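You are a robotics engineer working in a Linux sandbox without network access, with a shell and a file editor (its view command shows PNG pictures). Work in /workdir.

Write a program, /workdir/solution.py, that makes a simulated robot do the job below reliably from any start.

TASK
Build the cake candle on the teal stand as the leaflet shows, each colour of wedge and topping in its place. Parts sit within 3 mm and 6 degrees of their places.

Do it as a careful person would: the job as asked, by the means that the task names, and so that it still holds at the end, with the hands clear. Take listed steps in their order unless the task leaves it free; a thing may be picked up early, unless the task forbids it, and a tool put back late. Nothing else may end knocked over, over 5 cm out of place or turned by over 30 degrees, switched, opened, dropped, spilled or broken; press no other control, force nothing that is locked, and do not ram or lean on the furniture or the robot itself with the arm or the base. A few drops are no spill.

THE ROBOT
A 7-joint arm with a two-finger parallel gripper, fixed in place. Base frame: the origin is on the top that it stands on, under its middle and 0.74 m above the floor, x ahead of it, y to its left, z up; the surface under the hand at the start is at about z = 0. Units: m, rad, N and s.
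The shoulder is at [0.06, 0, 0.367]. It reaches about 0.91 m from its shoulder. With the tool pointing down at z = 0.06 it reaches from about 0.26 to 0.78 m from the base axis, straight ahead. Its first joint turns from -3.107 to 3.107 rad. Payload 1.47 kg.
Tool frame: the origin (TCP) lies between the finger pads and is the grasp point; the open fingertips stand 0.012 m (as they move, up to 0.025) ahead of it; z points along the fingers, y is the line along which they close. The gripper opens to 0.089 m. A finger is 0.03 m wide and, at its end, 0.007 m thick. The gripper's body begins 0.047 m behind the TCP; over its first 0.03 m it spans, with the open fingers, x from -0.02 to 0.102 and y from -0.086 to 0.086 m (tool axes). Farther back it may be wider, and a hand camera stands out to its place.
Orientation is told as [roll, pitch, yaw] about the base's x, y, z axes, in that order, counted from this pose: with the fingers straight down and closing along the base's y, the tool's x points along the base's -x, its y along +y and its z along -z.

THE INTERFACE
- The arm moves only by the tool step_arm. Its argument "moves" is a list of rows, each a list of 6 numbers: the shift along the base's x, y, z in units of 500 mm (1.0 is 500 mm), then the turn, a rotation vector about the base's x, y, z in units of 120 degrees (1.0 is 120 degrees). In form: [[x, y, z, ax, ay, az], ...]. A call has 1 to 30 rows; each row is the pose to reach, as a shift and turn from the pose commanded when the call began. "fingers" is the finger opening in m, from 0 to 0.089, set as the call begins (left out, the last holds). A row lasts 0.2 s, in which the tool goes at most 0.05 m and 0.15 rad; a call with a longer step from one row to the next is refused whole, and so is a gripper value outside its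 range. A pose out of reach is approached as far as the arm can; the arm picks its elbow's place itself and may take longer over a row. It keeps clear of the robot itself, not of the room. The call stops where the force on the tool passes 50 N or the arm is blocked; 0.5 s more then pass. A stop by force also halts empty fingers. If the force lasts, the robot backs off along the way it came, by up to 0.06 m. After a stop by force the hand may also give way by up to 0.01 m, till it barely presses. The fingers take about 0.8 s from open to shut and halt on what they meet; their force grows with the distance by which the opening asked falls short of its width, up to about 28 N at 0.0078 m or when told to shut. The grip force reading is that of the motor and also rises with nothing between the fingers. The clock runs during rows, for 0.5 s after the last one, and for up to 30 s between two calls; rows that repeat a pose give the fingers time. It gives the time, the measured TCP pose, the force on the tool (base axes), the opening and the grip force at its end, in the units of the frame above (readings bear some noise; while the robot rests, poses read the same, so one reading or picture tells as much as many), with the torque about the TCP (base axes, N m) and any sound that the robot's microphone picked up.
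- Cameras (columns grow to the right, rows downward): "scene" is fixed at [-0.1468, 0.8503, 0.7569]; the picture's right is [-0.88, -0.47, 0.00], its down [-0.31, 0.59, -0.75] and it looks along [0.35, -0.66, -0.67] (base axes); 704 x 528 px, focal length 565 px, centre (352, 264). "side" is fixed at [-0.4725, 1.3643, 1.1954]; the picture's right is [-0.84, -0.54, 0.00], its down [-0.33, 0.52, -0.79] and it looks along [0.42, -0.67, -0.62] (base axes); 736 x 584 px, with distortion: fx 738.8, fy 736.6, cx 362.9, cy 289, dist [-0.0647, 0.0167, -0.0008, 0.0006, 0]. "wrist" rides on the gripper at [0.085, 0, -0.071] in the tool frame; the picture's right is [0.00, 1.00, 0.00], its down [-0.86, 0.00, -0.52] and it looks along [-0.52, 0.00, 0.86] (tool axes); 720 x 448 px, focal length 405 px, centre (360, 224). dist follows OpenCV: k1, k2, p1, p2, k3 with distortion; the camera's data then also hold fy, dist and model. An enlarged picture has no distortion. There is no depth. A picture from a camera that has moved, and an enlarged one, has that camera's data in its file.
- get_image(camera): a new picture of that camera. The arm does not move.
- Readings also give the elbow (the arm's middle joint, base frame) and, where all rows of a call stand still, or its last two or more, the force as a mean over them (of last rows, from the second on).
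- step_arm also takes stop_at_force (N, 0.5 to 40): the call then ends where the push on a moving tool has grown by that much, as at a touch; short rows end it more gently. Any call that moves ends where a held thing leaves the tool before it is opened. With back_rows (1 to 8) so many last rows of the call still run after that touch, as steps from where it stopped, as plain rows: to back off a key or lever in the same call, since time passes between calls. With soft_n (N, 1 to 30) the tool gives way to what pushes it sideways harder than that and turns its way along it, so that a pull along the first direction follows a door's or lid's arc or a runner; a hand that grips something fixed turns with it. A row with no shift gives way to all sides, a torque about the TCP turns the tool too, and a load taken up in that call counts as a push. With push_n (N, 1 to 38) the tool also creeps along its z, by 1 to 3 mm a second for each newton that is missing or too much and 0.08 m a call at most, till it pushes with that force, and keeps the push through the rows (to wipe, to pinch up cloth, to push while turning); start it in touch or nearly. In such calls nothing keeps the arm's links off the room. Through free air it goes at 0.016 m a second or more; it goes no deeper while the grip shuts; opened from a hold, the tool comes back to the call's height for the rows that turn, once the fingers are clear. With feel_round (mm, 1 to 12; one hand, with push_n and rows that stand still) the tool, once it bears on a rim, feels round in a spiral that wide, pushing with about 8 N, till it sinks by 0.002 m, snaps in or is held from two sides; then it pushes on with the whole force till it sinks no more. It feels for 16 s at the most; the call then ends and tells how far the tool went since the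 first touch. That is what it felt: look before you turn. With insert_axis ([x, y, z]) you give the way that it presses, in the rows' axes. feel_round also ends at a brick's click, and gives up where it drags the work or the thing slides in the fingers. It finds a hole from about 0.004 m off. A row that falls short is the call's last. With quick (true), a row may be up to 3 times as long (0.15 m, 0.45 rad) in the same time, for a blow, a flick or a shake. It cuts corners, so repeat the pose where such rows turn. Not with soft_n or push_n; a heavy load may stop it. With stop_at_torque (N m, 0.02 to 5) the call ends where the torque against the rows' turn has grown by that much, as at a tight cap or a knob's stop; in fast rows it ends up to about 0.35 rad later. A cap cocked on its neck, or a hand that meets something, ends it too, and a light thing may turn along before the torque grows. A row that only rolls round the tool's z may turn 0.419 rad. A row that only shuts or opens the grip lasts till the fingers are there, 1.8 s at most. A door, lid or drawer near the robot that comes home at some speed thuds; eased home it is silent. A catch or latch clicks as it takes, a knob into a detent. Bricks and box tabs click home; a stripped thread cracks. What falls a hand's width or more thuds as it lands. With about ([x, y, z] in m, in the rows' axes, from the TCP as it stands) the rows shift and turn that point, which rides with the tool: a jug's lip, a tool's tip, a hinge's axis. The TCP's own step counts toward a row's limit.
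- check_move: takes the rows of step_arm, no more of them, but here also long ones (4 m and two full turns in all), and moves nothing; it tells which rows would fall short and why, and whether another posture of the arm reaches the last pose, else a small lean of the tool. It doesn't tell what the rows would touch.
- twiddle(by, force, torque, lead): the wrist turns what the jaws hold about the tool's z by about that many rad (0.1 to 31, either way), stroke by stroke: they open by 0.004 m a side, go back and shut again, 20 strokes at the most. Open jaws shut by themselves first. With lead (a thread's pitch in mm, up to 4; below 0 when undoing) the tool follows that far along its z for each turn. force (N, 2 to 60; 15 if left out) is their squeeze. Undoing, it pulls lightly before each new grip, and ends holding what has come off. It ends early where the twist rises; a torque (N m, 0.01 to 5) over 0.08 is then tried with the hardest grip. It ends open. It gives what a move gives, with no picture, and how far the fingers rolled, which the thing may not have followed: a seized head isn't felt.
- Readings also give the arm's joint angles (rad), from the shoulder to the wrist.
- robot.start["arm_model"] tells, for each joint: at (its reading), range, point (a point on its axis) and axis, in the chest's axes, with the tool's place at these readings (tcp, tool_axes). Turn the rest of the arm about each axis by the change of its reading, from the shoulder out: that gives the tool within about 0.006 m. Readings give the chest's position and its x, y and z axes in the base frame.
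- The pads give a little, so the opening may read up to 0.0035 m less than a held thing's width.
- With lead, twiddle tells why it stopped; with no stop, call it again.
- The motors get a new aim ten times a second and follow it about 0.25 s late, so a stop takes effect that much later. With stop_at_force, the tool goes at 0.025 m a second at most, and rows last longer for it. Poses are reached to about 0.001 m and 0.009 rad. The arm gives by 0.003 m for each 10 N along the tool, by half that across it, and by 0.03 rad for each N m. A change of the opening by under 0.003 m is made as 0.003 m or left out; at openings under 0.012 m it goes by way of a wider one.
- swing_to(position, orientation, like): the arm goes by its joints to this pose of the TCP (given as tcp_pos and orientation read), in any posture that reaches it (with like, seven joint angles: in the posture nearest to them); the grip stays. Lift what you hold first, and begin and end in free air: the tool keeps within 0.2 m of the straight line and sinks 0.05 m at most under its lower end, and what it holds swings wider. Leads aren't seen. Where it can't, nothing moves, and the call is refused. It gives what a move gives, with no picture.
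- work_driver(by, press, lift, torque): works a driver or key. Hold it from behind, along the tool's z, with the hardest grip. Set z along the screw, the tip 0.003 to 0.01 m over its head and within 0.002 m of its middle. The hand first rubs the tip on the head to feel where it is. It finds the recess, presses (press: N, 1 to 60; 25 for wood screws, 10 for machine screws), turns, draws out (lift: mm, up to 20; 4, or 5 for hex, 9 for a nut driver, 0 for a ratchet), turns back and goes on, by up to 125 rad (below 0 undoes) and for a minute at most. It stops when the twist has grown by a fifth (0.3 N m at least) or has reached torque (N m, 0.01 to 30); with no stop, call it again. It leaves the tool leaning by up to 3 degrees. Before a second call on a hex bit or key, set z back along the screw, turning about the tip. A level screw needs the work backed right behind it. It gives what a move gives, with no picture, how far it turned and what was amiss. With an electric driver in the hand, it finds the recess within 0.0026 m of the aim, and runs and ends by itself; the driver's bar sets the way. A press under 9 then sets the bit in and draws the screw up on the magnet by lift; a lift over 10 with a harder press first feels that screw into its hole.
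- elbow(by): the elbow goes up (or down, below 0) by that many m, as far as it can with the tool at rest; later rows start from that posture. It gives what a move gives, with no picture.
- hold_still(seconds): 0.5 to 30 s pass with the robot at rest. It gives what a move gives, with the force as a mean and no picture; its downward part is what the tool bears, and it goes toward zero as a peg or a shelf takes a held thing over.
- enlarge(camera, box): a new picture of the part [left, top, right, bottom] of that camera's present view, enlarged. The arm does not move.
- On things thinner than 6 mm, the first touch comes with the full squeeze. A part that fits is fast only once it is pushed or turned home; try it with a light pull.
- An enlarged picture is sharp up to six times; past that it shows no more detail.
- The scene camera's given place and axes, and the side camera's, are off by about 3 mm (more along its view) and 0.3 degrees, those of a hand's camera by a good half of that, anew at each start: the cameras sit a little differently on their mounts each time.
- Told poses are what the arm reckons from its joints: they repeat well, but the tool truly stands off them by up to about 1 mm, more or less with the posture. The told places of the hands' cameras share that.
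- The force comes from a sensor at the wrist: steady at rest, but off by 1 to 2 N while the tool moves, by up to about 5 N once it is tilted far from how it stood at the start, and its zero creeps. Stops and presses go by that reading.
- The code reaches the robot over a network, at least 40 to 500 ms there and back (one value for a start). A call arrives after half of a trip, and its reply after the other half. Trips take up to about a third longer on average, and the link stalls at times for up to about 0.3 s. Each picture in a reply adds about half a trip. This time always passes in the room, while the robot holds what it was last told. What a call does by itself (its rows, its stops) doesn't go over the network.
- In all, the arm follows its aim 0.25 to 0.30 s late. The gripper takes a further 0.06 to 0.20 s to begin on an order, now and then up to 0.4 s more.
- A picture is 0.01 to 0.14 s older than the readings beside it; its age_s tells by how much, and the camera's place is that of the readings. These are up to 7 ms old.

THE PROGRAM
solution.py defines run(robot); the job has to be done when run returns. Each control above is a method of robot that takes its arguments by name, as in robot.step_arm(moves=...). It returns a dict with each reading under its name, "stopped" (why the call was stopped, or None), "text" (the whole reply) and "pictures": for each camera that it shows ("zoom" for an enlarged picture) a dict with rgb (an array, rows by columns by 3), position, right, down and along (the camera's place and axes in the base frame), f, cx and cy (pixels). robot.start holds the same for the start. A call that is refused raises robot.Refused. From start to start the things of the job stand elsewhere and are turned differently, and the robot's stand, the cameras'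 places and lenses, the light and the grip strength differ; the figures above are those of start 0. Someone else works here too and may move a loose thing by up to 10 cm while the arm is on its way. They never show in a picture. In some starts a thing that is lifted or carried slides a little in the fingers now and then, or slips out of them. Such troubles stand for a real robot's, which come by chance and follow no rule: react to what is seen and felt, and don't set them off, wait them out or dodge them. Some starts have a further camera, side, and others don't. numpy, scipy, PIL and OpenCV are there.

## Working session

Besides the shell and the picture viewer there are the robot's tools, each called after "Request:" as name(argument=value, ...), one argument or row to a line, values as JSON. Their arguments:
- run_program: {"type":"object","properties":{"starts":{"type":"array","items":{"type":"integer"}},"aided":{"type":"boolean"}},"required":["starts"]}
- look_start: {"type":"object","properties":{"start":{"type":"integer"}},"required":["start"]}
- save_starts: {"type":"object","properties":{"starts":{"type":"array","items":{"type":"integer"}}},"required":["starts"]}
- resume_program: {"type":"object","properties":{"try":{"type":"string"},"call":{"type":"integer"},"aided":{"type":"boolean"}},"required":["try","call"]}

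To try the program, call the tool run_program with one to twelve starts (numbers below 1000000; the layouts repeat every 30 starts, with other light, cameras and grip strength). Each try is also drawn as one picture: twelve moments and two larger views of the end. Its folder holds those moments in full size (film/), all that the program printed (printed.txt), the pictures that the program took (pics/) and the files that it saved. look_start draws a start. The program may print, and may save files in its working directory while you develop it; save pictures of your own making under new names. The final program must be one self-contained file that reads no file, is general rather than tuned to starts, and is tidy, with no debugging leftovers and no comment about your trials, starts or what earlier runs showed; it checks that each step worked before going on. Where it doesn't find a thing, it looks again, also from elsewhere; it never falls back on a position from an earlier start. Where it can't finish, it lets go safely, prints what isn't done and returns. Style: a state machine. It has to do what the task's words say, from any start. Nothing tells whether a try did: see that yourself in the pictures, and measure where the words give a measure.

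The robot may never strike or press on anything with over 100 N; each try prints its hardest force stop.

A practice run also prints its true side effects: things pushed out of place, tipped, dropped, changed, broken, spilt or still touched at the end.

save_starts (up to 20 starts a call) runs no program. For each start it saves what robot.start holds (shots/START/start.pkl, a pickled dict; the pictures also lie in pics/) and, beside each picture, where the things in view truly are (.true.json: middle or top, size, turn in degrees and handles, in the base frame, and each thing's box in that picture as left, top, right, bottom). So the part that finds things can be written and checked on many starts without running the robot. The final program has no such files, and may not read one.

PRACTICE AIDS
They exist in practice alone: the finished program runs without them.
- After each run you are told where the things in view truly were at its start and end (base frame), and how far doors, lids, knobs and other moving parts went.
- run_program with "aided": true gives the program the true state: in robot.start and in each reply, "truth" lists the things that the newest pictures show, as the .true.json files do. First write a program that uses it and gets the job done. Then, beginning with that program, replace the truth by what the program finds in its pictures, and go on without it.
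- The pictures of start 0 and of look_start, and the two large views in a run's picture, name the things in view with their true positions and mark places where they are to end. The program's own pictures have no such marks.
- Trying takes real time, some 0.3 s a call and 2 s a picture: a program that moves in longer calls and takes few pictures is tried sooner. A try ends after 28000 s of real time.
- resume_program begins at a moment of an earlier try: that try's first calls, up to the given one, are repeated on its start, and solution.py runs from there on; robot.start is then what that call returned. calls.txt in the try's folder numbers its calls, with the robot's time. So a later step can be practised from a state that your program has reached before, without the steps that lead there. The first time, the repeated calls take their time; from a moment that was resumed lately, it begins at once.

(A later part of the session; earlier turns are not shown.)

View /workdir/tmp/a.png

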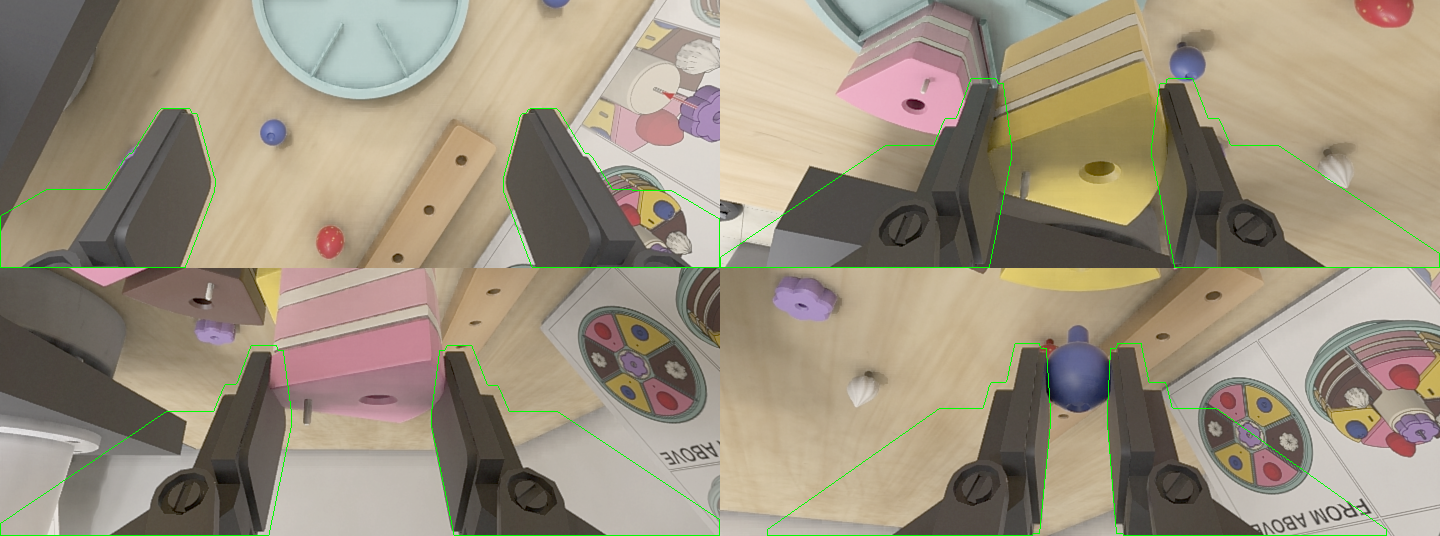

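```bash
cd /workdir; cat src/m1_shapes.py src/m2_arm.py
```

```text
"""Build the wax cake candle on its stand.

The program is a state machine (class Job).  It finds the parts with the wrist
camera by fitting their shapes to the pictures, plans each transfer against a
model of the hand, the arm and the table, and looks at every part again before
it is gripped, before it is set down and after it is let go.
Lengths are metres, angles radians, poses 4 x 4 matrices in the base frame.
"""
import enum
import functools
import itertools
from dataclasses import dataclass, field

import cv2
import numpy as np
from scipy import ndimage
from scipy.spatial import ConvexHull, KDTree
from scipy.spatial.transform import Rotation

MM = 0.001
DEG = np.pi / 180
EX, EY, EZ = np.eye(3)


# ---------------------------------------------------------------- geometry

def turn(vector):
    """Rotation matrices from rotation vectors."""
    return Rotation.from_rotvec(vector).as_matrix()


def turn_vector(matrix):
    return Rotation.from_matrix(matrix).as_rotvec()


def pose(position=(0, 0, 0), rotation=None):
    result = np.eye(4)
    result[:3, 3] = position
    if rotation is not None:
        result[:3, :3] = rotation
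    return result


def flat_pose(x, y, z, yaw):
    return pose((x, y, z), turn(yaw * EZ))


def shifted(poses, shift):
    result = np.array(poses)
    result[..., :3, 3] += shift
    return result


def place(poses, points):
    """Points given in the frame of one or many poses, in the outer frame."""
    points = np.asarray(points, float)
    if points.ndim == 1:
        return poses[..., :3, :3] @ points + poses[..., :3, 3]
    return points @ np.swapaxes(poses[..., :3, :3], -1, -2) + poses[..., None, :3, 3]


def norm(vectors):
    return np.linalg.norm(vectors, axis=-1)


def unit(vectors):
    return vectors / np.maximum(norm(vectors), 1e-12)[..., None]


def heading(angle):
    return np.array([np.cos(angle), np.sin(angle), 0.0])


def bearing(vector):
    return np.arctan2(vector[..., 1], vector[..., 0])


def wrap(angle, period=2 * np.pi):
    return (angle + period / 2) % period - period / 2


def yaw_of(frame):
    return bearing(frame[..., :3, 0])


def tilt_of(frame):
    return np.arccos(np.clip(frame[..., 2, 2], -1, 1))


def angle_between(first, second):
    """How far two frames are turned from each other."""
    return norm(turn_vector(first[:3, :3].T @ second[:3, :3]))


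def swivel(start, end):
    """The smallest rotation that takes one direction to another."""
    axis = np.cross(start, end)
    return turn(unit(axis) * np.arctan2(norm(axis), start @ end))


def box(xs, ys, zs):
    """Corners of a box given in millimetres."""
    return np.array(list(itertools.product(xs, ys, zs)), float) * MM


def prism(outline, low, high):
    """Corners of an upright prism given in millimetres."""
    return np.array([(x, y, z) for z in (low, high) for x, y in outline]) * MM


def lathe(profile, sides=20, centre=(0, 0)):
    """Corners of a turned shape from (height, radius) pairs in millimetres."""
    return np.array([(centre[0] + r * np.cos(a), centre[1] + r * np.sin(a), z)
                     for z, r in profile for a in circle(sides)]) * MM


def chunks(count, size):
    return [slice(start, start + size) for start in range(0, count, size)]


def grid(*axes):
    """All points whose coordinates come from the given lists."""
    return np.stack(np.meshgrid(*axes, indexing="ij"), -1).reshape(-1, len(axes))


def span(reach, step):
    count = round(reach / step)
    return np.arange(-count, count + 1) * step


def circle(count):
    return np.arange(count) * 2 * np.pi / count


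def footprint(points):
    """The sides of the smallest convex patch of table under the points."""
    return ConvexHull(points[:, :2]).equations


def outside(sides, points):
    """How far points lie outside the sides of a footprint."""
    return (points[..., :2] @ sides[:, :2].T + sides[:, 2]).max(-1)


def skin(corners, step):
    """Points about a step apart on the surface of a convex piece."""
    points = []
    for a, b, c in corners[ConvexHull(corners).simplices]:
        count = int(max(norm(a - b), norm(b - c), norm(c - a)) / step * 1.5) + 2
        shares = grid(*[np.linspace(0, 1, count)] * 2)
        points.append(a + shares[shares.sum(1) < 1.001] @ [b - a, c - a])
    points = np.vstack([corners] + points)
    return points[np.unique(np.round(points / step), axis=0, return_index=True)[1]]


# ---------------------------------------------------------------- the kit

@dataclass(eq=False)
class Kind:
    """A sort of thing.  Its frame has z up its axis and the origin at its foot."""
    name: str
    family: str
    colour: str
    solids: list        # convex pieces that make up its bulk
    painted: list       # convex pieces, or flat faces, that show its colour
    holes: tuple = ()   # flat circles that show dark
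    rests: tuple = ()   # rotation vectors of the ways it can lie on a table
    turns: int = 1      # how many times a turn about its axis repeats it; 0 if round
    count: int = 1
    grain: float = 2 * MM

    def corners(self):
        return np.vstack(self.solids)

    def middle(self):
        return (self.solids[0].min(0) + self.solids[0].max(0)) / 2

    def radius(self):
        return norm(self.corners - self.middle).max()

    def walls(self):
        return [np.unique(ConvexHull(s).equations.round(6), axis=0) for s in self.solids]

    def cloud(self):
        return np.vstack([skin(solid, self.grain) for solid in self.solids])

    def resting(self, spot, rotation, height=0.0):
        """The frame in which it is turned so and lies with its middle over a spot."""
        origin = np.r_[spot[:2], 0] - rotation @ self.middle
        origin[2] = height - (self.corners @ rotation[2]).min()
        return pose(origin, rotation)

    def twin(self, frame, like):
        """Of the frames in which it looks as it does in one, the nearest to another."""
        rest = frame[:3, :3].T @ like[:3, :3]
        spin = np.arctan2(rest[1, 0] - rest[0, 1], rest[0, 0] + rest[1, 1])
        if self.turns:
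            spin -= wrap(spin, 2 * np.pi / self.turns)
        return frame @ flat_pose(0, 0, 0, spin)


@dataclass(eq=False)
class Thing:
    kind: Kind
    frame: np.ndarray

    @property
    def middle(self):
        return place(self.frame, self.kind.middle)

    @property
    def upright(self):
        return tilt_of(self.frame) < 25 * DEG

    @property
    def level(self):
        return place(self.frame, self.kind.corners)[:, 2].min()

    def holds(self, points):
        """Whether each point lies inside the thing."""
        local = place(np.linalg.inv(self.frame), points)
        return np.any([(local @ walls[:, :3].T + walls[:, 3]).max(-1) < 0
                       for walls in self.kind.walls], 0)


def screened(eye, things, points):
    """Whether any of the things stands between an eye and each point."""
    hidden = np.zeros(len(points), bool)
    for thing in things:
        inverse = np.linalg.inv(thing.frame)
        start, ends = place(inverse, eye), place(inverse, points)
        near = norm(np.cross(unit(ends - start), thing.kind.middle - start)) < thing.kind.radius
        for walls in thing.kind.walls if near.any() else ():
            outside = walls[:, :3] @ start + walls[:, 3] - 0.7 * MM
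            rate = (ends[near] - start) @ walls[:, :3].T + 1e-12
            enter = np.where(rate < 0, -outside / rate, 0).max(1)
            leave = np.where(rate > 0, -outside / rate, 1).min(1)
            hidden[near] |= enter < np.minimum(leave, 1 - 2 * MM / norm(ends[near] - start))
    return hidden


WEDGE_RADIUS = 46.8 * MM
WEDGE_OUTLINE = [(-23.8, -9.5), (-23.8, 9.5), (-22.0, 11.3)] + [
    (71 * np.cos(a) - 46.8, 71 * np.sin(a)) for a in np.linspace(27.6, -27.6, 9) * DEG
] + [(-22.0, -11.3)]
WEDGE_HOLE = np.array([6.0, 0, 40]) * MM
WEDGE_RESTS = (90 * DEG * heading(30 * DEG), -90 * DEG * heading(-30 * DEG),
               90 * DEG * EY, -90 * DEG * EY, 169.5 * DEG * EY)
PEG_LENGTH = 8.9 * MM
PEG = lathe([(0, 2.5), (1, 3.4), (9.5, 3.4)], 12)
STRAWBERRY = lathe([(8.9, 7.5), (11, 10), (15, 11.3), (19, 11.3), (24.2, 10.4), (28.7, 8.3),
                    (32.2, 5.8), (34.4, 3), (35, 1)])
BLUEBERRY = lathe([(8.8, 5), (9.8, 7), (12, 8.8), (15, 9.9), (17.8, 10.2), (20.6, 9.9),
                   (23.6, 8.6), (26.4, 6), (27.4, 3.5)])
SWIRL = lathe([(8.8, 9.2), (12.6, 11.6), (19.6, 10.5), (24.6, 7.5), (29, 3.9), (33, 1)], 16)
CANDLE_HEIGHT = 70 * MM
PETALS = [lathe([(0, 7.5), (11.8, 7.5), (13, 6.3)], 14, 10 * heading(a)[:2]) for a in circle(6)]


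def tilts(*degrees):
    return tuple(d * DEG * EY for d in degrees)


def wedge_kind(colour):
    return Kind(colour + " wedge", "wedge", colour,
                [prism(WEDGE_OUTLINE, 0, 40), lathe([(40, 1.2), (47, 1.2)], 6, (-14.5, 0))],
                [prism(0.985 * np.array(WEDGE_OUTLINE), 39.6, 39.6)], [lathe([(38.4, 4.2)], 16, (6, 0))],
                WEDGE_RESTS, count=2)


def topping_kind(name, colour, body, rests):
    return Kind(name, "topping", colour, [body, PEG], [body, PEG], rests=rests, turns=0, count=2)


KINDS = {kind.name: kind for kind in (
    wedge_kind("pink"), wedge_kind("brown"), wedge_kind("yellow"),
    Kind("candle", "candle", "white",
         [lathe([(0, 21), (68.5, 21), (70, 19.5)], 28), lathe([(70, 1.3), (90, 1.3)], 6)],
         [lathe([(69.4, 19.6)], 28)], rests=tilts(90), turns=0),
    topping_kind("strawberry", "red", STRAWBERRY, tilts(122)),
    topping_kind("blueberry", "blue", BLUEBERRY, tilts(82, 127)),
    topping_kind("cream swirl", "white", SWIRL, tilts(53, 128)),
    Kind("flower", "flower", "purple", [np.vstack(PETALS)],
         PETALS + [lathe([(0, 12), (13, 12)], 6)], turns=6),
)}

STAND_FLOOR = 30 * MM
STAND = Kind("stand", "stand", "teal",
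             [lathe([(25, 80), (36, 80)], 60), lathe([(0, 50), (25, 50)])],
             [lathe([(26, 77), (29, 80), (34, 80), (36, 78)], 72)], turns=0, grain=3 * MM)
RACK_HOLES = np.array([(x, 0, 18) for x in range(-125, 126, 50)]) * MM
RACK_BAR = box((-150, 150), (-20, 20), (0, 18))
RACK = Kind("rack", "rack", "rack", [RACK_BAR], [RACK_BAR[1::2]],
            [lathe([(-1.6, 4.2)], 16) + hole for hole in RACK_HOLES], turns=2, grain=3 * MM)
LEAFLET_FACE = np.array([(x, y, z) for x in (-210, 210) for y, z in ((0, 0), (141, 265))]) * MM
LEAFLET = Kind("leaflet", "leaflet", "white",
               [np.vstack([LEAFLET_FACE, box((-210, 210), (193,), (0,))])], [LEAFLET_FACE],
               grain=5 * MM)
WALL_BEHIND_LEAFLET = 0.19
ROBOT = Kind("robot", "robot", "black",
             [box((-140, 140), (-130, 213), (70, 100)), lathe([(0, 90), (70, 90)], 20, (60, 0)),
              lathe([(100, 68), (440, 68)], 16, (60, 0)),
              lathe([(100, 35), (900, 35)], 10, (-100, 170))], [], grain=6 * MM)


# ---------------------------------------------------------------- the arm

TOOL_DOWN = np.diag([-1.0, 1.0, -1.0])
FULLY_OPEN = 0.089
CAMERA = pose((0.085, 0, -0.071), turn(-31.1 * DEG * EY) @ turn(90 * DEG * EZ))


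def fingertip(opening):
    """How far the fingertips stand ahead of the TCP."""
    return np.sqrt(0.0547 ** 2 - ((opening - 0.017) / 2) ** 2) - 0.0292


def finger_kind(side):
    """One finger's rubber, plate and backing, from the middle of its tip's inner edge."""
    pieces = []
    for half, end, corner, faces in ((13.9, -1.6, 1.5, (0.1, 2.1)), (15.7, -0.6, 3, (2.1, 7.3)),
                                     (8.5, -9.3, 3.5, (5, 13.7))):
        arc = [(half - corner * (1 - np.cos(a)), end - corner * (1 - np.sin(a)))
               for a in np.linspace(0, 90 * DEG, 4)] + [(half, -40)]
        pieces.append(np.array([(way * x, side * y, z) for x, z in arc for way in (1, -1)
                                for y in faces]) * MM)
    return Kind("finger", "finger", "black", pieces, pieces)


FINGERS = {side: finger_kind(side) for side in (1, -1)}


def fingers_at(tool, opening):
    return [Thing(kind, tool @ pose((0, side * opening / 2, fingertip(opening))))
            for side, kind in FINGERS.items()]


def links_at(tool, opening):
    """The knuckles and links behind the fingers, as the hand's camera sees them."""
    heel = np.array([0, opening / 2, fingertip(opening)])
    corners = np.vstack([heel + box((-11, 13), (5, 22), (-27, -48)),
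                         box((-11, 13), (0, 12), (-40, -65)) + (42 * MM + 0.36 * opening) * EY])
    return [Thing(Kind("link", "finger", "black", [corners * (1, side, 1)], []), tool)
            for side in (1, -1)]


class Kinematics:
    """Forward and inverse kinematics for many postures at once."""

    def __init__(self, start):
        model = start["arm_model"]
        chest = pose(start["chest position"], np.array(start["chest axes"]).T)
        self.at = np.array(model["at"])
        self.limits = np.array(model["range"])
        self.points = place(chest, model["point"])
        self.axes = unit(np.array(model["axis"]) @ chest[:3, :3].T)
        self.tool = chest @ pose(model["tcp"], np.array(model["tool_axes"]).T)
        self.shoulder = self.points[1]

    def forward(self, joints):
        """Tool poses, and a point and the direction of each joint's axis."""
        count = len(joints)
        link = np.tile(np.eye(4), (count, 1, 1))
        points, axes = np.empty((2, count, 7, 3))
        for j in range(7):
            points[:, j] = place(link, self.points[j])
            axes[:, j] = link[:, :3, :3] @ self.axes[j]
            spin = turn((joints[:, j, None] - self.at[j]) * self.axes[j])
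            link[:, :3, :3] = link[:, :3, :3] @ spin
            link[:, :3, 3] = points[:, j] - link[:, :3, :3] @ self.points[j]
        return link @ self.tool, points, axes

    def solve(self, goals, seeds=None):
        """Elbow-up postures for tool poses, and which of them reach their pose."""
        if seeds is None:
            joints = np.tile([0, 0.6, 0, 1.9, 0, 0.7, 0], (len(goals), 1))
            joints[:, 0] = bearing(place(goals, (0, 0, -0.25)) - self.shoulder)
            rest = np.swapaxes(self.forward(joints)[0][:, :3, :3], 1, 2) @ goals[:, :3, :3]
            joints[:, 6] = np.arctan2(rest[:, 1, 0] - rest[:, 0, 1], rest[:, 0, 0] + rest[:, 1, 1])
        else:
            joints = np.array(seeds)
        low, high = self.limits[:6].T + [[0.1], [-0.1]]
        low[3] = 0.45
        upright = np.array([0, 0, 1, 0, 0.15, 0, 0])
        for pull in [3e-3] * 6 + [3e-4] * 6 + [1e-5] * 4:
            tool, points, axes = self.forward(joints)
            error = np.hstack([goals[:, :3, 3] - tool[:, :3, 3], 0.3 * turn_vector(
                goals[:, :3, :3] @ np.swapaxes(tool[:, :3, :3], 1, 2))])
            slopes = np.concatenate([np.cross(axes, tool[:, None, :3, 3] - points), 0.3 * axes], 2)
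            normal = slopes @ np.swapaxes(slopes, 1, 2) + np.diag(pull * (upright + 0.3))
            push = slopes @ error[..., None] - (pull * upright * joints)[..., None]
            step = np.linalg.solve(normal, push)[..., 0]
            joints += step / np.maximum(np.abs(step).max(1, keepdims=True) / 0.5, 1)
            joints[:, :6] = np.clip(joints[:, :6], low, high)
        if seeds is None:
            joints[:, 6] = wrap(joints[:, 6])
        good = (norm(error) < 1.5 * MM) & (np.abs(joints[:, 6]) < self.limits[6, 1] - 0.15)
        return joints, good & (joints[:, 5] > -1.2) & (joints[:, 5] < 2.4)


class Arm:
    """Moves the robot and keeps its latest readings."""

    def __init__(self, robot):
        self.robot = robot
        self._read(robot.start)
        self.aim = self.tool.copy()

    def _read(self, reply):
        rotation = Rotation.from_euler("xyz", reply["orientation"]).as_matrix() @ TOOL_DOWN
        self.tool = pose(reply["tcp_pos"], rotation)
        self.joints = np.array(reply["joint angles"])
        self.opening = reply["opening"]
        self.force = np.array(reply["wrist_force"])
        self.stopped = reply["stopped"]
        self.bumped = "force" in (self.stopped or "") or "block" in (self.stopped or "")

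    def _arrive(self, reply, goal):
        self._read(reply)
        arrived = not self.stopped and norm(self.tool[:3, 3] - goal[:3, 3]) < 4 * MM
        self.aim = goal.copy() if arrived else self.tool.copy()
        return arrived

    def swing(self, goal, joints):
        """Go by the joints to a pose; tells whether the tool got there."""
        angles = Rotation.from_matrix(goal[:3, :3] @ TOOL_DOWN).as_euler("xyz")
        try:
            reply = self.robot.swing_to(position=goal[:3, 3].tolist(),
                                        orientation=angles.tolist(), like=joints.tolist())
        except self.robot.Refused as refusal:
            print("A swing was refused:", refusal)
            self.bumped = False
            return False
        return self._arrive(reply, goal)

    def slide(self, goal, speed=0.1, rests=0, **options):
        """Go straight to a pose; tells whether the tool got there."""
        shift = goal[:3, 3] - self.aim[:3, 3]
        spin = turn_vector(goal[:3, :3] @ self.aim[:3, :3].T)
        count = int(np.clip(np.ceil(max(norm(shift) / (0.2 * speed), norm(spin) / 0.1)),
                            1, 30 - rests))
        whole = np.r_[shift / 0.5, spin / (120 * DEG)]
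        rows = [(whole * min(k / count, 1)).tolist() for k in range(1, count + rests + 1)]
        return self._arrive(self.robot.step_arm(moves=rows, **options), goal)

    def lower(self, goal, way, touch, beyond=0.0):
        """Come slowly down a way to a pose, or a little beyond, till the tool meets something;
        tells how far short of the pose it ended."""
        back = unit(way)
        halt = shifted(goal, 12 * MM * back)
        if self.slide(halt, 0.02, stop_at_force=touch):
            offset = halt @ np.linalg.inv(self.tool)
            self.slide(offset @ shifted(goal, -beyond * back), 0.006, stop_at_force=touch)
        return (self.tool - goal)[:3, 3] @ back

    def fingers(self, opening):
        return self.slide(self.aim, rests=2, fingers=float(np.clip(opening, 0, FULLY_OPEN)))
```

```bash
cd /workdir; cat src/m3_view.py
```

```text
# ---------------------------------------------------------------- pictures

# Each colour is a line from lit to shaded in (log R/G, log G/B, log G), counted
# from the colour of the table in the same picture, with its spread about that line.
SHADES = {
    "wood": (0.030, [(-0.03, -0.06, 0.3), (0, 0, 0), (0.05, 0.12, -0.5), (0.08, 0.17, -1.2),
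                     (0, 0, -1.2), (0, 0, 0)]),
    "rack": (0.025, [(0.06, 0.02, 0.15), (0.15, 0.19, -0.55), (0.2, 0.24, -1.1)]),
    "white": (0.035, [(-0.14, -0.3, 0.5), (-0.09, -0.19, 0.2), (-0.04, -0.11, -0.4),
                      (-0.11, -0.25, -0.6), (-0.11, -0.25, 0.1)]),
    "black": (0.055, [(-0.15, -0.33, -0.8), (-0.08, -0.2, -1.6), (0, -0.15, -3)]),
    "brown": (0.040, [(-0.02, -0.28, -0.3), (0.2, -0.12, -1.15), (0.27, -0.02, -1.7)]),
    "pink": (0.060, [(0.2, -0.42, 0.2), (0.42, -0.5, -0.3), (0.45, -0.3, -0.9)]),
    "yellow": (0.045, [(-0.03, 0.22, 0.35), (0.03, 0.66, 0.1), (0.09, 0.75, -0.6)]),
    "red": (0.120, [(0.75, -0.15, -0.8), (1.25, -0.3, -1.5), (1.0, 0, -2.3)]),
    "blue": (0.070, [(-0.12, -0.62, -0.5), (-0.28, -0.88, -0.9), (-0.15, -0.65, -1.8)]),
    "purple": (0.050, [(0.02, -0.6, 0.1), (0.12, -0.73, -0.3), (0.16, -0.62, -1.1)]),
    "teal": (0.045, [(-0.25, -0.28, 0.5), (-0.32, -0.26, 0.1), (-0.34, -0.2, -1.0)]),
}
COLOURS = list(SHADES) + ["other"]
SHADE_LOW = np.array([-0.8, -1.3, -3.0])
SHADE_STEP = np.array([0.0125, 0.0125, 0.1])
SHADE_CELLS = np.array([192, 192, 40])


@functools.cache
def colour_table():
    """The number of the nearest colour for each cell of the colour space."""
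    scale = np.array([1, 0.75, 0.2], np.float32)
    cells = (np.indices(SHADE_CELLS).reshape(3, -1).T + 0.5) * SHADE_STEP + SHADE_LOW
    cells = cells.astype(np.float32) * scale
    least = np.full(len(cells), 5.0, np.float32)
    table = np.full(len(cells), COLOURS.index("other"), np.uint8)
    for number, (spread, line) in enumerate(SHADES.values()):
        for start, end in itertools.pairwise(np.array(line, np.float32) * scale):
            share = np.clip((cells - start) @ (end - start) / norm(end - start) ** 2, 0, 1)
            distance = norm(cells - start - share[:, None] * (end - start)) / spread
            table[distance < least] = number
            least = np.minimum(least, distance)
    return table.reshape(SHADE_CELLS)


def label_colours(rgb):
    """The number of the colour of each pixel."""
    smooth = cv2.GaussianBlur(rgb.astype(np.float32), (0, 0), 0.8)
    red, green, blue = np.moveaxis(np.log(smooth + 4), 2, 0)
    shades = np.dstack([red - green, green - blue, green])
    some = shades[::4, ::4].reshape(-1, 3)
    wooden = np.all((some > (0.03, 0.2, 4.0)) & (some < (0.3, 0.58, 5.5)), 1)
    shades -= np.median(some[wooden], 0) if wooden.sum() > 200 else (0.15, 0.32, 5.0)
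    clipped = smooth[..., 0] > 247
    shades[clipped, 0] = np.maximum(shades[clipped, 0], np.minimum(shades[clipped, 1] / 2, 0))
    cell = np.clip(((shades - SHADE_LOW) / SHADE_STEP).astype(int), 0, SHADE_CELLS - 1)
    return colour_table()[cell[..., 0], cell[..., 1], cell[..., 2]]


class View:
    """A picture of the wrist camera, with the colour of each pixel."""

    def __init__(self, picture, mount, tool, opening):
        self.tool, self.fingers = tool, fingers_at(tool, opening)
        axes = np.array([picture[name] for name in ("right", "down", "along")]).T
        self.told = pose(picture["position"], turn(turn_vector(axes)))
        self.camera = self.told @ mount
        self.focal = picture["f"]
        self.centre = np.array([picture["cx"], picture["cy"]]) - 0.5
        self.rgb = np.ascontiguousarray(picture["rgb"])
        self.size = np.array(self.rgb.shape[1::-1])
        self.labels = label_colours(self.rgb)
        self.shielded = self.paint(self.fingers, 3) | self.paint(links_at(tool, opening), 6)

    @property
    def eye(self):
        return self.camera[:3, 3]

    def mask(self, *colours):
        return np.isin(self.labels, [COLOURS.index(c) for c in colours]).astype(np.uint8)

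    def depth(self, points):
        return np.maximum((points - self.eye) @ self.camera[:3, 2], 5 * MM)

    def project(self, points):
        across = (points - self.eye) @ self.camera[:3, :2]
        return self.centre + self.focal * across / self.depth(points)[..., None]

    def on_level(self, pixels, height):
        """Where the rays through pixels meet a level."""
        rays = (pixels - self.centre) / self.focal @ self.camera[:3, :2].T + self.camera[:3, 2]
        return self.eye + rays * (height - self.eye[2]) / np.minimum(rays[..., 2:], -0.05)

    def pick(self, image, pixels):
        cell = np.clip(np.rint(pixels), 0, self.size - 1).astype(int)
        return image[cell[..., 1], cell[..., 0]]

    def frames(self, pixels, border=3):
        return np.all((pixels > border) & (pixels < self.size - 1 - border), -1)

    def shows(self, pixels):
        """Whether pixels are in the picture and not on the hand."""
        return self.frames(pixels) & (self.pick(self.shielded, pixels) == 0)

    def hides(self, things, points):
        return screened(self.eye, things, points)

    def polygon(self, corners):
        """The corners that bound a convex piece in the picture, in order, and their pixels."""
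        pixels = self.project(corners)
        order = cv2.convexHull(pixels.astype(np.float32), returnPoints=False)[:, 0]
        return corners[order], pixels[order]

    def outline(self, frame, pieces, count):
        """Points along the joint outline of convex pieces, their pixels and outward normals."""
        polygons = [self.polygon(place(frame, piece)) for piece in pieces]
        sides = [np.roll(pixels, -1, 0) - pixels for _, pixels in polygons]
        normals = [unit(side[:, ::-1] * (1, -1)) for side in sides]
        step = max(sum(norm(side).sum() for side in sides) / count, 1.0)
        found = []
        for k, (corners, _) in enumerate(polygons):
            ends = np.r_[0, np.cumsum(norm(sides[k]))]
            along = np.interp(np.arange(step / 2, ends[-1], step), ends, np.arange(len(ends)))
            side = along.astype(int)
            points = corners[side] + (along - side)[:, None] * (
                np.roll(corners, -1, 0) - corners)[side]
            pixels = self.project(points)
            free = np.ones(len(points), bool)
            for other, (_, bounds) in enumerate(polygons):
                if other != k:
                    free &= (pixels @ normals[other].T
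                             - np.sum(bounds * normals[other], 1)).max(1) > 0.7
            found.append((points[free], pixels[free], normals[k][side][free]))
        return [np.concatenate(column) for column in zip(*found)]

    def paint(self, things, margin):
        """A mask of the pixels that the things cover."""
        image = np.zeros(self.labels.shape, np.uint8)
        for thing in things:
            for solid in thing.kind.solids:
                pixels = self.polygon(place(thing.frame, solid))[1]
                cv2.fillConvexPoly(image, np.clip(pixels, -3e4, 3e4).round().astype(np.int32), 1)
        return cv2.dilate(image, np.ones((2 * margin + 1,) * 2))


# ---------------------------------------------------------------- fitting shapes to pictures

def match(kind, frame, views, others=(), shifts=np.zeros((1, 3)), slack=1.5 * MM, held=False):
    """For each shift of a frame and each view: the share of the outline that is in sight,
    and how much more of the kind's colour lies just inside it than just outside."""
    middle = place(frame, kind.middle)
    sights, scores = np.zeros((2, len(shifts), len(views)))
    for k, view in enumerate(views):
        gap = max(slack * view.focal / view.depth(middle), 1.5)
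        moves = (view.project(middle + shifts) - view.project(middle))[:, None]
        shares = []
        for pieces, side in ((kind.painted, -1), (kind.solids, 1)):
            points, pixels, normals = view.outline(frame, pieces, 60)
            samples = pixels + side * gap * normals + moves
            seen = view.frames(samples) if held else view.shows(samples)
            seen &= ~view.hides(others, points)
            if side > 0:
                alike = [other for other in others if other.kind.colour == kind.colour]
                seen &= ~view.hides(alike, view.on_level(pixels + gap * normals, 0))
            coloured = view.pick(view.labels, samples) == COLOURS.index(kind.colour)
            shares.append((coloured & seen).sum(1) / (seen.sum(1) + 1))
            if side < 0:
                sights[:, k] = seen.sum(1) / max(len(points), 1)
        scores[:, k] = shares[0] - shares[1]
    return sights, scores


def agreement(sights, scores):
    """One score for all views, which is lower where little was in sight."""
    return np.sum(sights * scores, -1) / np.maximum(sights.sum(-1) + 0.05, 0.7)


def best_match(kind, frames, views, others, shifts, **options):
    """The shifted frame that agrees best with the views, and its score."""
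    scores = np.array([agreement(*match(kind, frame, views, others, shifts, **options))
                       for frame in frames])
    best = np.argmax(scores.max(1))
    plateau = scores[best] > scores[best].max() - 0.02
    return shifted(frames[best], shifts[plateau].mean(0)), scores[best].max()


def edges(thing, view, others, reach, held=False):
    """Colour edges near a thing's outline: points of the outline, how many pixels each
    moves across it for a shift in space, how far off the edge lies, and how clear it is."""
    kind = thing.kind
    found = [view.outline(thing.frame, kind.painted, 160)]
    if (view.eye - thing.middle) @ thing.frame[:3, 2] > 0:
        found += [view.outline(thing.frame, [hole], 20) for hole in kind.holes]
    points, pixels, normals = (np.concatenate(column) for column in zip(*found))
    seen = (view.frames(pixels, 6) if held else view.shows(pixels)) & ~view.hides(others, points)
    if seen.sum() < 8:
        return np.zeros((0, 3)), np.zeros((0, 3)), np.zeros(0), np.zeros(0)
    points, pixels, normals = points[seen], pixels[seen], normals[seen]
    offsets = span(reach + 1.5, 0.5)
    samples = pixels[:, None] + offsets[:, None] * normals[:, None]
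    beside = normals[:, None, ::-1] * (1, -1)
    profile = sum(cv2.remap(view.rgb, (samples + k * beside).astype(np.float32), None,
                            cv2.INTER_LINEAR).astype(float) for k in (-1, 0, 1)) / 3
    change = profile[:, 4:] - profile[:, :-4]
    contrast = norm(change - 0.6 * change.mean(2, keepdims=True))
    offsets = offsets[2:-2]
    peaks = (contrast[:, 1:-1] >= contrast[:, :-2]) & (contrast[:, 1:-1] > contrast[:, 2:])
    merit = peaks * np.sqrt(contrast[:, 1:-1]) * np.exp(-0.5 * (offsets[1:-1] / reach) ** 2)
    rows, peak = np.arange(len(points)), merit.argmax(1) + 1
    before, top, after = (contrast[rows, peak + k] for k in (-1, 0, 1))
    offset = offsets[peak] + 0.25 * np.clip(
        (after - before) / np.maximum(2 * top - before - after, 1e-6), -1, 1)
    clear = np.clip((top - 4) / 12, 0, 1) * (merit.max(1) > 0)
    outward = np.sum(normals * (pixels - view.centre), 1, keepdims=True)
    slopes = np.hstack([view.focal * normals, -outward]) @ view.camera[:3, :3].T
    return points, slopes / view.depth(points)[:, None], offset, clear


def twist(frame, centre, motion):
    """A frame after a shift and a turn about a centre, six numbers in all."""
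    rotation = turn(motion[3:])
    return pose(centre + motion[:3] - rotation @ centre, rotation) @ frame


def robust_step(slopes, offsets, weights, so_far):
    """Least squares that heeds outliers little, for unknowns of unit spread."""
    step, trust = np.zeros(len(so_far)), weights
    for spread in (1.5, 1.0, 0.7, 0.7):
        trust = weights / (1 + ((offsets - slopes @ step) / spread) ** 2)
        weighted = slopes.T * trust
        step = np.linalg.solve(weighted @ slopes + np.eye(len(step)), weighted @ offsets - so_far)
    return step, trust


def freedom(shifts=(), turns=()):
    """The motions a fit may make, each as long as it is likely."""
    return np.array([np.r_[s, 0, 0, 0] for s in shifts] + [np.r_[0, 0, 0, t] for t in turns]).T


def refine(things, views, others, motions, held=False):
    """Moves things as one body onto the edges in the views; tells what share of their
    outlines found an edge."""
    starts, centre = [thing.frame for thing in things], things[0].middle
    amounts = np.zeros(motions.shape[1])
    for reach in (4, 3, 2, 2):
        points, slopes, offsets, clear = (np.concatenate(column) for column in zip(*[
            edges(thing, view, [t for t in (*others, *things) if t is not thing], reach, held)
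            for thing in things for view in views]))
        slopes = np.hstack([slopes, np.cross(points - things[0].middle, slopes)]) @ motions
        step, trust = robust_step(slopes, offsets, clear, amounts)
        amounts += step
        for thing, start in zip(things, starts):
            thing.frame = twist(start, centre, motions @ amounts)
    return trust.sum() / max(len(trust), 30)


def calibrate(views):
    """How the camera truly sits on the hand, from the outline of the fingers in the views."""
    spreads = np.array([1.5] * 3 + [2] * 3) * MM
    amounts = np.zeros(6)
    for reach in (10, 6, 4, 3, 2):
        blocks = []
        for view, finger in ((view, finger) for view in views for finger in view.fingers):
            points, slopes, offsets, clear = edges(finger, view, (), reach, held=True)
            clear *= place(np.linalg.inv(finger.frame), points)[:, 2] > -0.03
            moved = np.hstack([slopes @ view.told[:3, :3],
                               np.cross(points - view.eye, slopes) @ view.told[:3, :3]])
            blocks.append((-moved * spreads, offsets, 0.1 * clear))
        amounts += robust_step(*(np.concatenate(column) for column in zip(*blocks)), amounts)[0]
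        mount = twist(np.eye(4), np.zeros(3), amounts * spreads)
        for view in views:
            view.camera = view.told @ mount
    return mount
```

```bash
cd /workdir; cat src/m4_find.py
```

```text
# ---------------------------------------------------------------- finding things

ON_TABLE = freedom((5 * MM * EX, 5 * MM * EY), (0.1 * EZ,))
BARE = ("wood", "rack")


def square(reach, step):
    return grid(span(reach, step), span(reach, step), [0])


def colour_share(views, points, colours):
    """In how many views each point has one of the colours, and in how many it is in sight."""
    hits = sights = 0
    for view in views:
        pixels = view.project(points)
        shown = view.shows(pixels)
        hits, sights = hits + shown * view.pick(view.mask(*colours), pixels), sights + shown
    return hits.astype(int), sights


def best_views(views, point, count=4):
    showing = [view for view in views if view.shows(view.project(point))]
    return sorted(showing, key=lambda view: norm(view.eye - point))[:count]


def spots(kind, views, known):
    """Middles of patches of a kind's colour and about its size, apart from known things."""
    painted = np.vstack(kind.painted)
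    height, half = painted[:, 2].mean(), np.ptp(painted[:, :2], axis=0).min() / 2
    found = []
    for view in views:
        mask = view.mask(kind.colour) & ~view.paint(known, 1)
        contours = cv2.findContours(mask, cv2.RETR_EXTERNAL, cv2.CHAIN_APPROX_SIMPLE)[0]
        cv2.drawContours(mask, contours, -1, 1, -1)
        inner = cv2.GaussianBlur(cv2.distanceTransform(mask, cv2.DIST_L2, 5), (0, 0), 1.5)
        rows, columns = np.nonzero((inner >= cv2.dilate(inner, np.ones((9, 9)))) & (inner > 1.5))
        points = view.on_level(np.c_[columns, rows], height)
        size = (inner[rows, columns] + 1) * view.depth(points) / view.focal / half
        found += [(abs(s - 1), p) for s, p in zip(size, points)
                  if 0.4 < s < 1.5 and norm(p[:2]) < 1.1]
    kept = []
    for _, point in sorted(found, key=lambda entry: entry[0]):
        if all(norm(point - other) > 0.7 * half for other in kept):
            kept.append(point)
    return kept


def rest_frames(kind, spot, level):
    """The ways a thing may stand or lie at a spot."""
    yaws = np.arange(0, 360 / kind.turns, 10) * DEG if kind.turns else [0]
    rotations = [turn(yaw * EZ) for yaw in yaws]
    if kind.family == "topping":
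        rotations += [turn(yaw * EZ) @ turn(rest) for rest in kind.rests for yaw in circle(16)]
    return [kind.resting(spot, rotation, level) for rotation in rotations]


def beside(things, spot):
    """The things that are near enough to a spot, or high enough, to hide it."""
    return [t for t in things if norm((t.middle - spot)[:2]) < t.kind.radius + 3 * t.middle[2] + 0.05]


def locate(kind, spot, views, others, reach, level=0.0, guesses=()):
    """The thing near a spot that fits the views best, and its score."""
    views = best_views(views, np.r_[spot[:2], level + kind.middle[2]])
    if not views:
        return None, 0.0
    others = beside(others, spot)
    frames = [*guesses, *rest_frames(kind, spot, level)]
    thing = Thing(kind, best_match(kind, frames, views, others, square(reach, reach / 6))[0])
    refine([thing], views, others, ON_TABLE)
    return thing, agreement(*match(kind, thing.frame, views, others))[0]


def stands_on_table(thing, views):
    """Whether there is bare table round a thing, as there isn't round a printed figure."""
    ring = thing.middle * (1, 1, 0) + np.array(
        [(thing.kind.radius + 12 * MM) * heading(a) for a in circle(24)])
    hits, sights = colour_share(views, ring, BARE)
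    return hits.sum() > 0.3 * sights.sum()


def find(kind, views, known, count):
    """The likeliest few things of a kind on the table, apart from the known ones."""
    found = []
    for spot in spots(kind, views, known):
        others = known + [thing for _, thing in found]
        if any(norm((thing.middle - spot)[:2]) < kind.radius / 2 for _, thing in found):
            continue
        if not stands_on_table(Thing(kind, kind.resting(spot, np.eye(3))), views):
            continue
        thing, score = locate(kind, spot, views, others, max(10 * MM, kind.radius / 3))
        if score > 0.5 and all(norm(thing.middle - other.middle) > 14 * MM for other in others):
            found.append((score, thing))
    found.sort(key=lambda entry: -entry[0])
    return [thing for _, thing in found[:count]]


def find_leaflet(views, stand):
    """The leaflet behind the stand: paper along its margins, bare table before its foot."""
    left, top_left, right, top_right = LEAFLET_FACE + np.array(
        [(8, 4, 8), (8, 0, 0), (-8, 4, 8), (-8, 0, 0)]) * MM
    paper = np.vstack([np.linspace(left, right, 12), np.linspace(left, top_left, 7)[1:5],
                       np.linspace(right, top_right, 7)[1:5]])
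    table = np.vstack([grid(span(200, 50), [-10], [0]),
                       grid([-245, -222, 222, 245], [5, 25], [0])]) * MM

    def best(frames):
        shares = []
        for points, colours in ((paper, ("white",)), (table, BARE)):
            hits, sights = colour_share(views, place(frames, points), colours)
            shares.append(np.where(sights > 0, hits / np.maximum(sights, 1), 0.5).mean(1))
        scores = shares[0] * shares[1]
        return frames[scores.argmax()], scores.max()

    turned = np.array([flat_pose(*stand.middle[:2], 0, yaw) for yaw in circle(90)])
    shifts = np.array([pose(s) for s in grid(span(0.14, 0.02), np.arange(0.1, 0.34, 0.012), [0])])
    frame = best((turned[:, None] @ shifts).reshape(-1, 4, 4))[0]
    frame, score = best(frame @ np.array([flat_pose(x, y, 0, yaw) for x, y, yaw in grid(
        span(0.02, 0.004), span(0.012, 0.003), span(4 * DEG, DEG))]))
    if score < 0.7:
        return None
    leaflet = Thing(LEAFLET, frame)
    for _ in range(3):
        refine([leaflet], views, (), ON_TABLE)
    return leaflet


def find_rack(views, known):
    """The wooden bar with holes that lies among the parts."""
    ticks = span(1.0, 5 * MM)
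    cells = grid(ticks, ticks, [RACK_HOLES[0, 2]])
    hits, sights = colour_share(views, cells, ("rack",))
    patches, count = ndimage.label(ndimage.binary_opening(
        (hits > 0.5 * sights).reshape(len(ticks), -1), np.ones((3, 3))))
    found = []
    for number in range(1, count + 1):
        patch = cells[patches.ravel() == number]
        if len(patch) < 150:
            continue
        middle = patch.mean(0)
        along = np.linalg.svd(patch - middle, full_matrices=False)[2][0]
        frames = [flat_pose(*middle[:2], 0, bearing(along) + d) for d in span(2 * DEG, DEG)]
        shifts = grid(span(0.06, 0.003), span(0.006, 0.003), [0]) @ frames[2][:3, :3].T
        near = best_views(views, middle)
        frame, score = best_match(RACK, frames, near, known, shifts, slack=4 * MM)
        rack = Thing(RACK, frame)
        found.append((score * refine([rack], near, known, ON_TABLE), rack))
    score, rack = max(found, key=lambda entry: entry[0], default=(0, None))
    return rack if score > 0.3 else None


def rib_bearing(stand, views):
    """The direction of one of the stand's six ribs, which show as dark lines."""
    angles = circle(720)
    polar = grid(angles, np.arange(32, 68) * MM)
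    points = stand.frame[:3, 3] + np.c_[polar[:, 1] * np.cos(polar[:, 0]),
                                        polar[:, 1] * np.sin(polar[:, 0]),
                                        np.full(len(polar), STAND_FLOOR + MM)]
    wave = 0
    for view in views:
        pixels = view.project(points)
        light = np.log(view.pick(view.rgb, pixels)[:, 1] + 4.0).reshape(len(angles), -1)
        whole = view.shows(pixels).reshape(len(angles), -1).all(1)
        light = np.median(light, 1)
        dark = np.maximum(ndimage.median_filter(light, 41, mode="wrap") - light, 0) * whole
        sixths = (dark.reshape(6, -1) * np.exp(6j * angles[:120])).sum(1)
        pairs = unit(np.c_[sixths.real, sixths.imag]) @ (1, 1j) * np.sqrt(
            np.minimum(abs(sixths), np.roll(abs(sixths), 3)))
        wave += pairs.sum() / view.depth(stand.middle) ** 2
    return np.angle(wave) / 6


class Clutter:
    """The table, and the space over it that looks taken up by things outside the kit."""

    def __init__(self):
        ticks = span(0.96, 12 * MM)
        self.shape = (len(ticks), len(ticks))
        self.cells = grid(ticks, ticks, [0])
        heights = np.r_[20:140:12, 140:300:20] * MM
        self.points = self.cells[:, None] + heights[:, None] * EZ
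        self.hits, self.sights = np.zeros((2, len(self.cells)))
        self.taken, self.clear = np.zeros((2, *self.points.shape[:2]), bool)
        self.bare = np.zeros((0, 3))
        self.sides = np.array([[0, 0, 1.0]])

    def over_table(self, points, margin):
        return outside(self.sides, points) < -margin

    def find_table(self, view, things):
        hits, sights = colour_share([view], self.cells, ("wood",))
        self.hits += hits
        self.sights += sights * (view.pick(view.paint(things, 2), view.project(self.cells)) == 0)
        patches, count = ndimage.label(ndimage.binary_opening(
            (self.hits > 0.6 * self.sights).reshape(self.shape), np.ones((4, 4))))
        if count:
            sizes = np.bincount(patches.ravel())
            sizes[0] = 0
            self.bare = self.cells[sizes[patches.ravel()] > 0.2 * sizes.max()]
            self.sides = footprint(self.bare)

    def carve(self, view, low, tall):
        """Take in a view, given the known things that one can and can't see over."""
        blind = view.paint(tall, 6) | view.shielded
        strange = 1 - (view.paint(low, 5) | view.mask("wood") | blind)
        strange = cv2.dilate(cv2.morphologyEx(strange, cv2.MORPH_OPEN, np.ones((7, 7))),
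                             np.ones((7, 7)))
        rows, levels = np.nonzero(~self.clear & self.over_table(self.cells, 0)[:, None])
        pixels = view.project(self.points[rows, levels])
        seen = view.frames(pixels) & (view.depth(self.points[rows, levels]) > 0.06)
        odd = view.pick(strange, pixels) > 0
        self.clear[rows, levels] = seen & ~odd & (view.pick(blind, pixels) == 0)
        rows, levels, pixels = rows[seen & odd], levels[seen & odd], pixels[seen & odd]
        self.taken[rows, levels] |= self.over_table(view.on_level(pixels, 0), 0.015)

    def foreign(self, things):
        """Points that fill the clutter, which stands on the table and not on known things."""
        filled = self.taken & ~self.clear
        filled[:, 3:] = False
        for level in range(1, filled.shape[1]):
            filled[:, level] |= filled[:, level - 1] & ~self.clear[:, level]
        points = self.points[filled]
        points = points[self.over_table(points, 0.015)]
        for thing in things:
            points = points[outside(footprint(place(thing.frame, thing.kind.corners)), points)
                            > 15 * MM]
        return points
```

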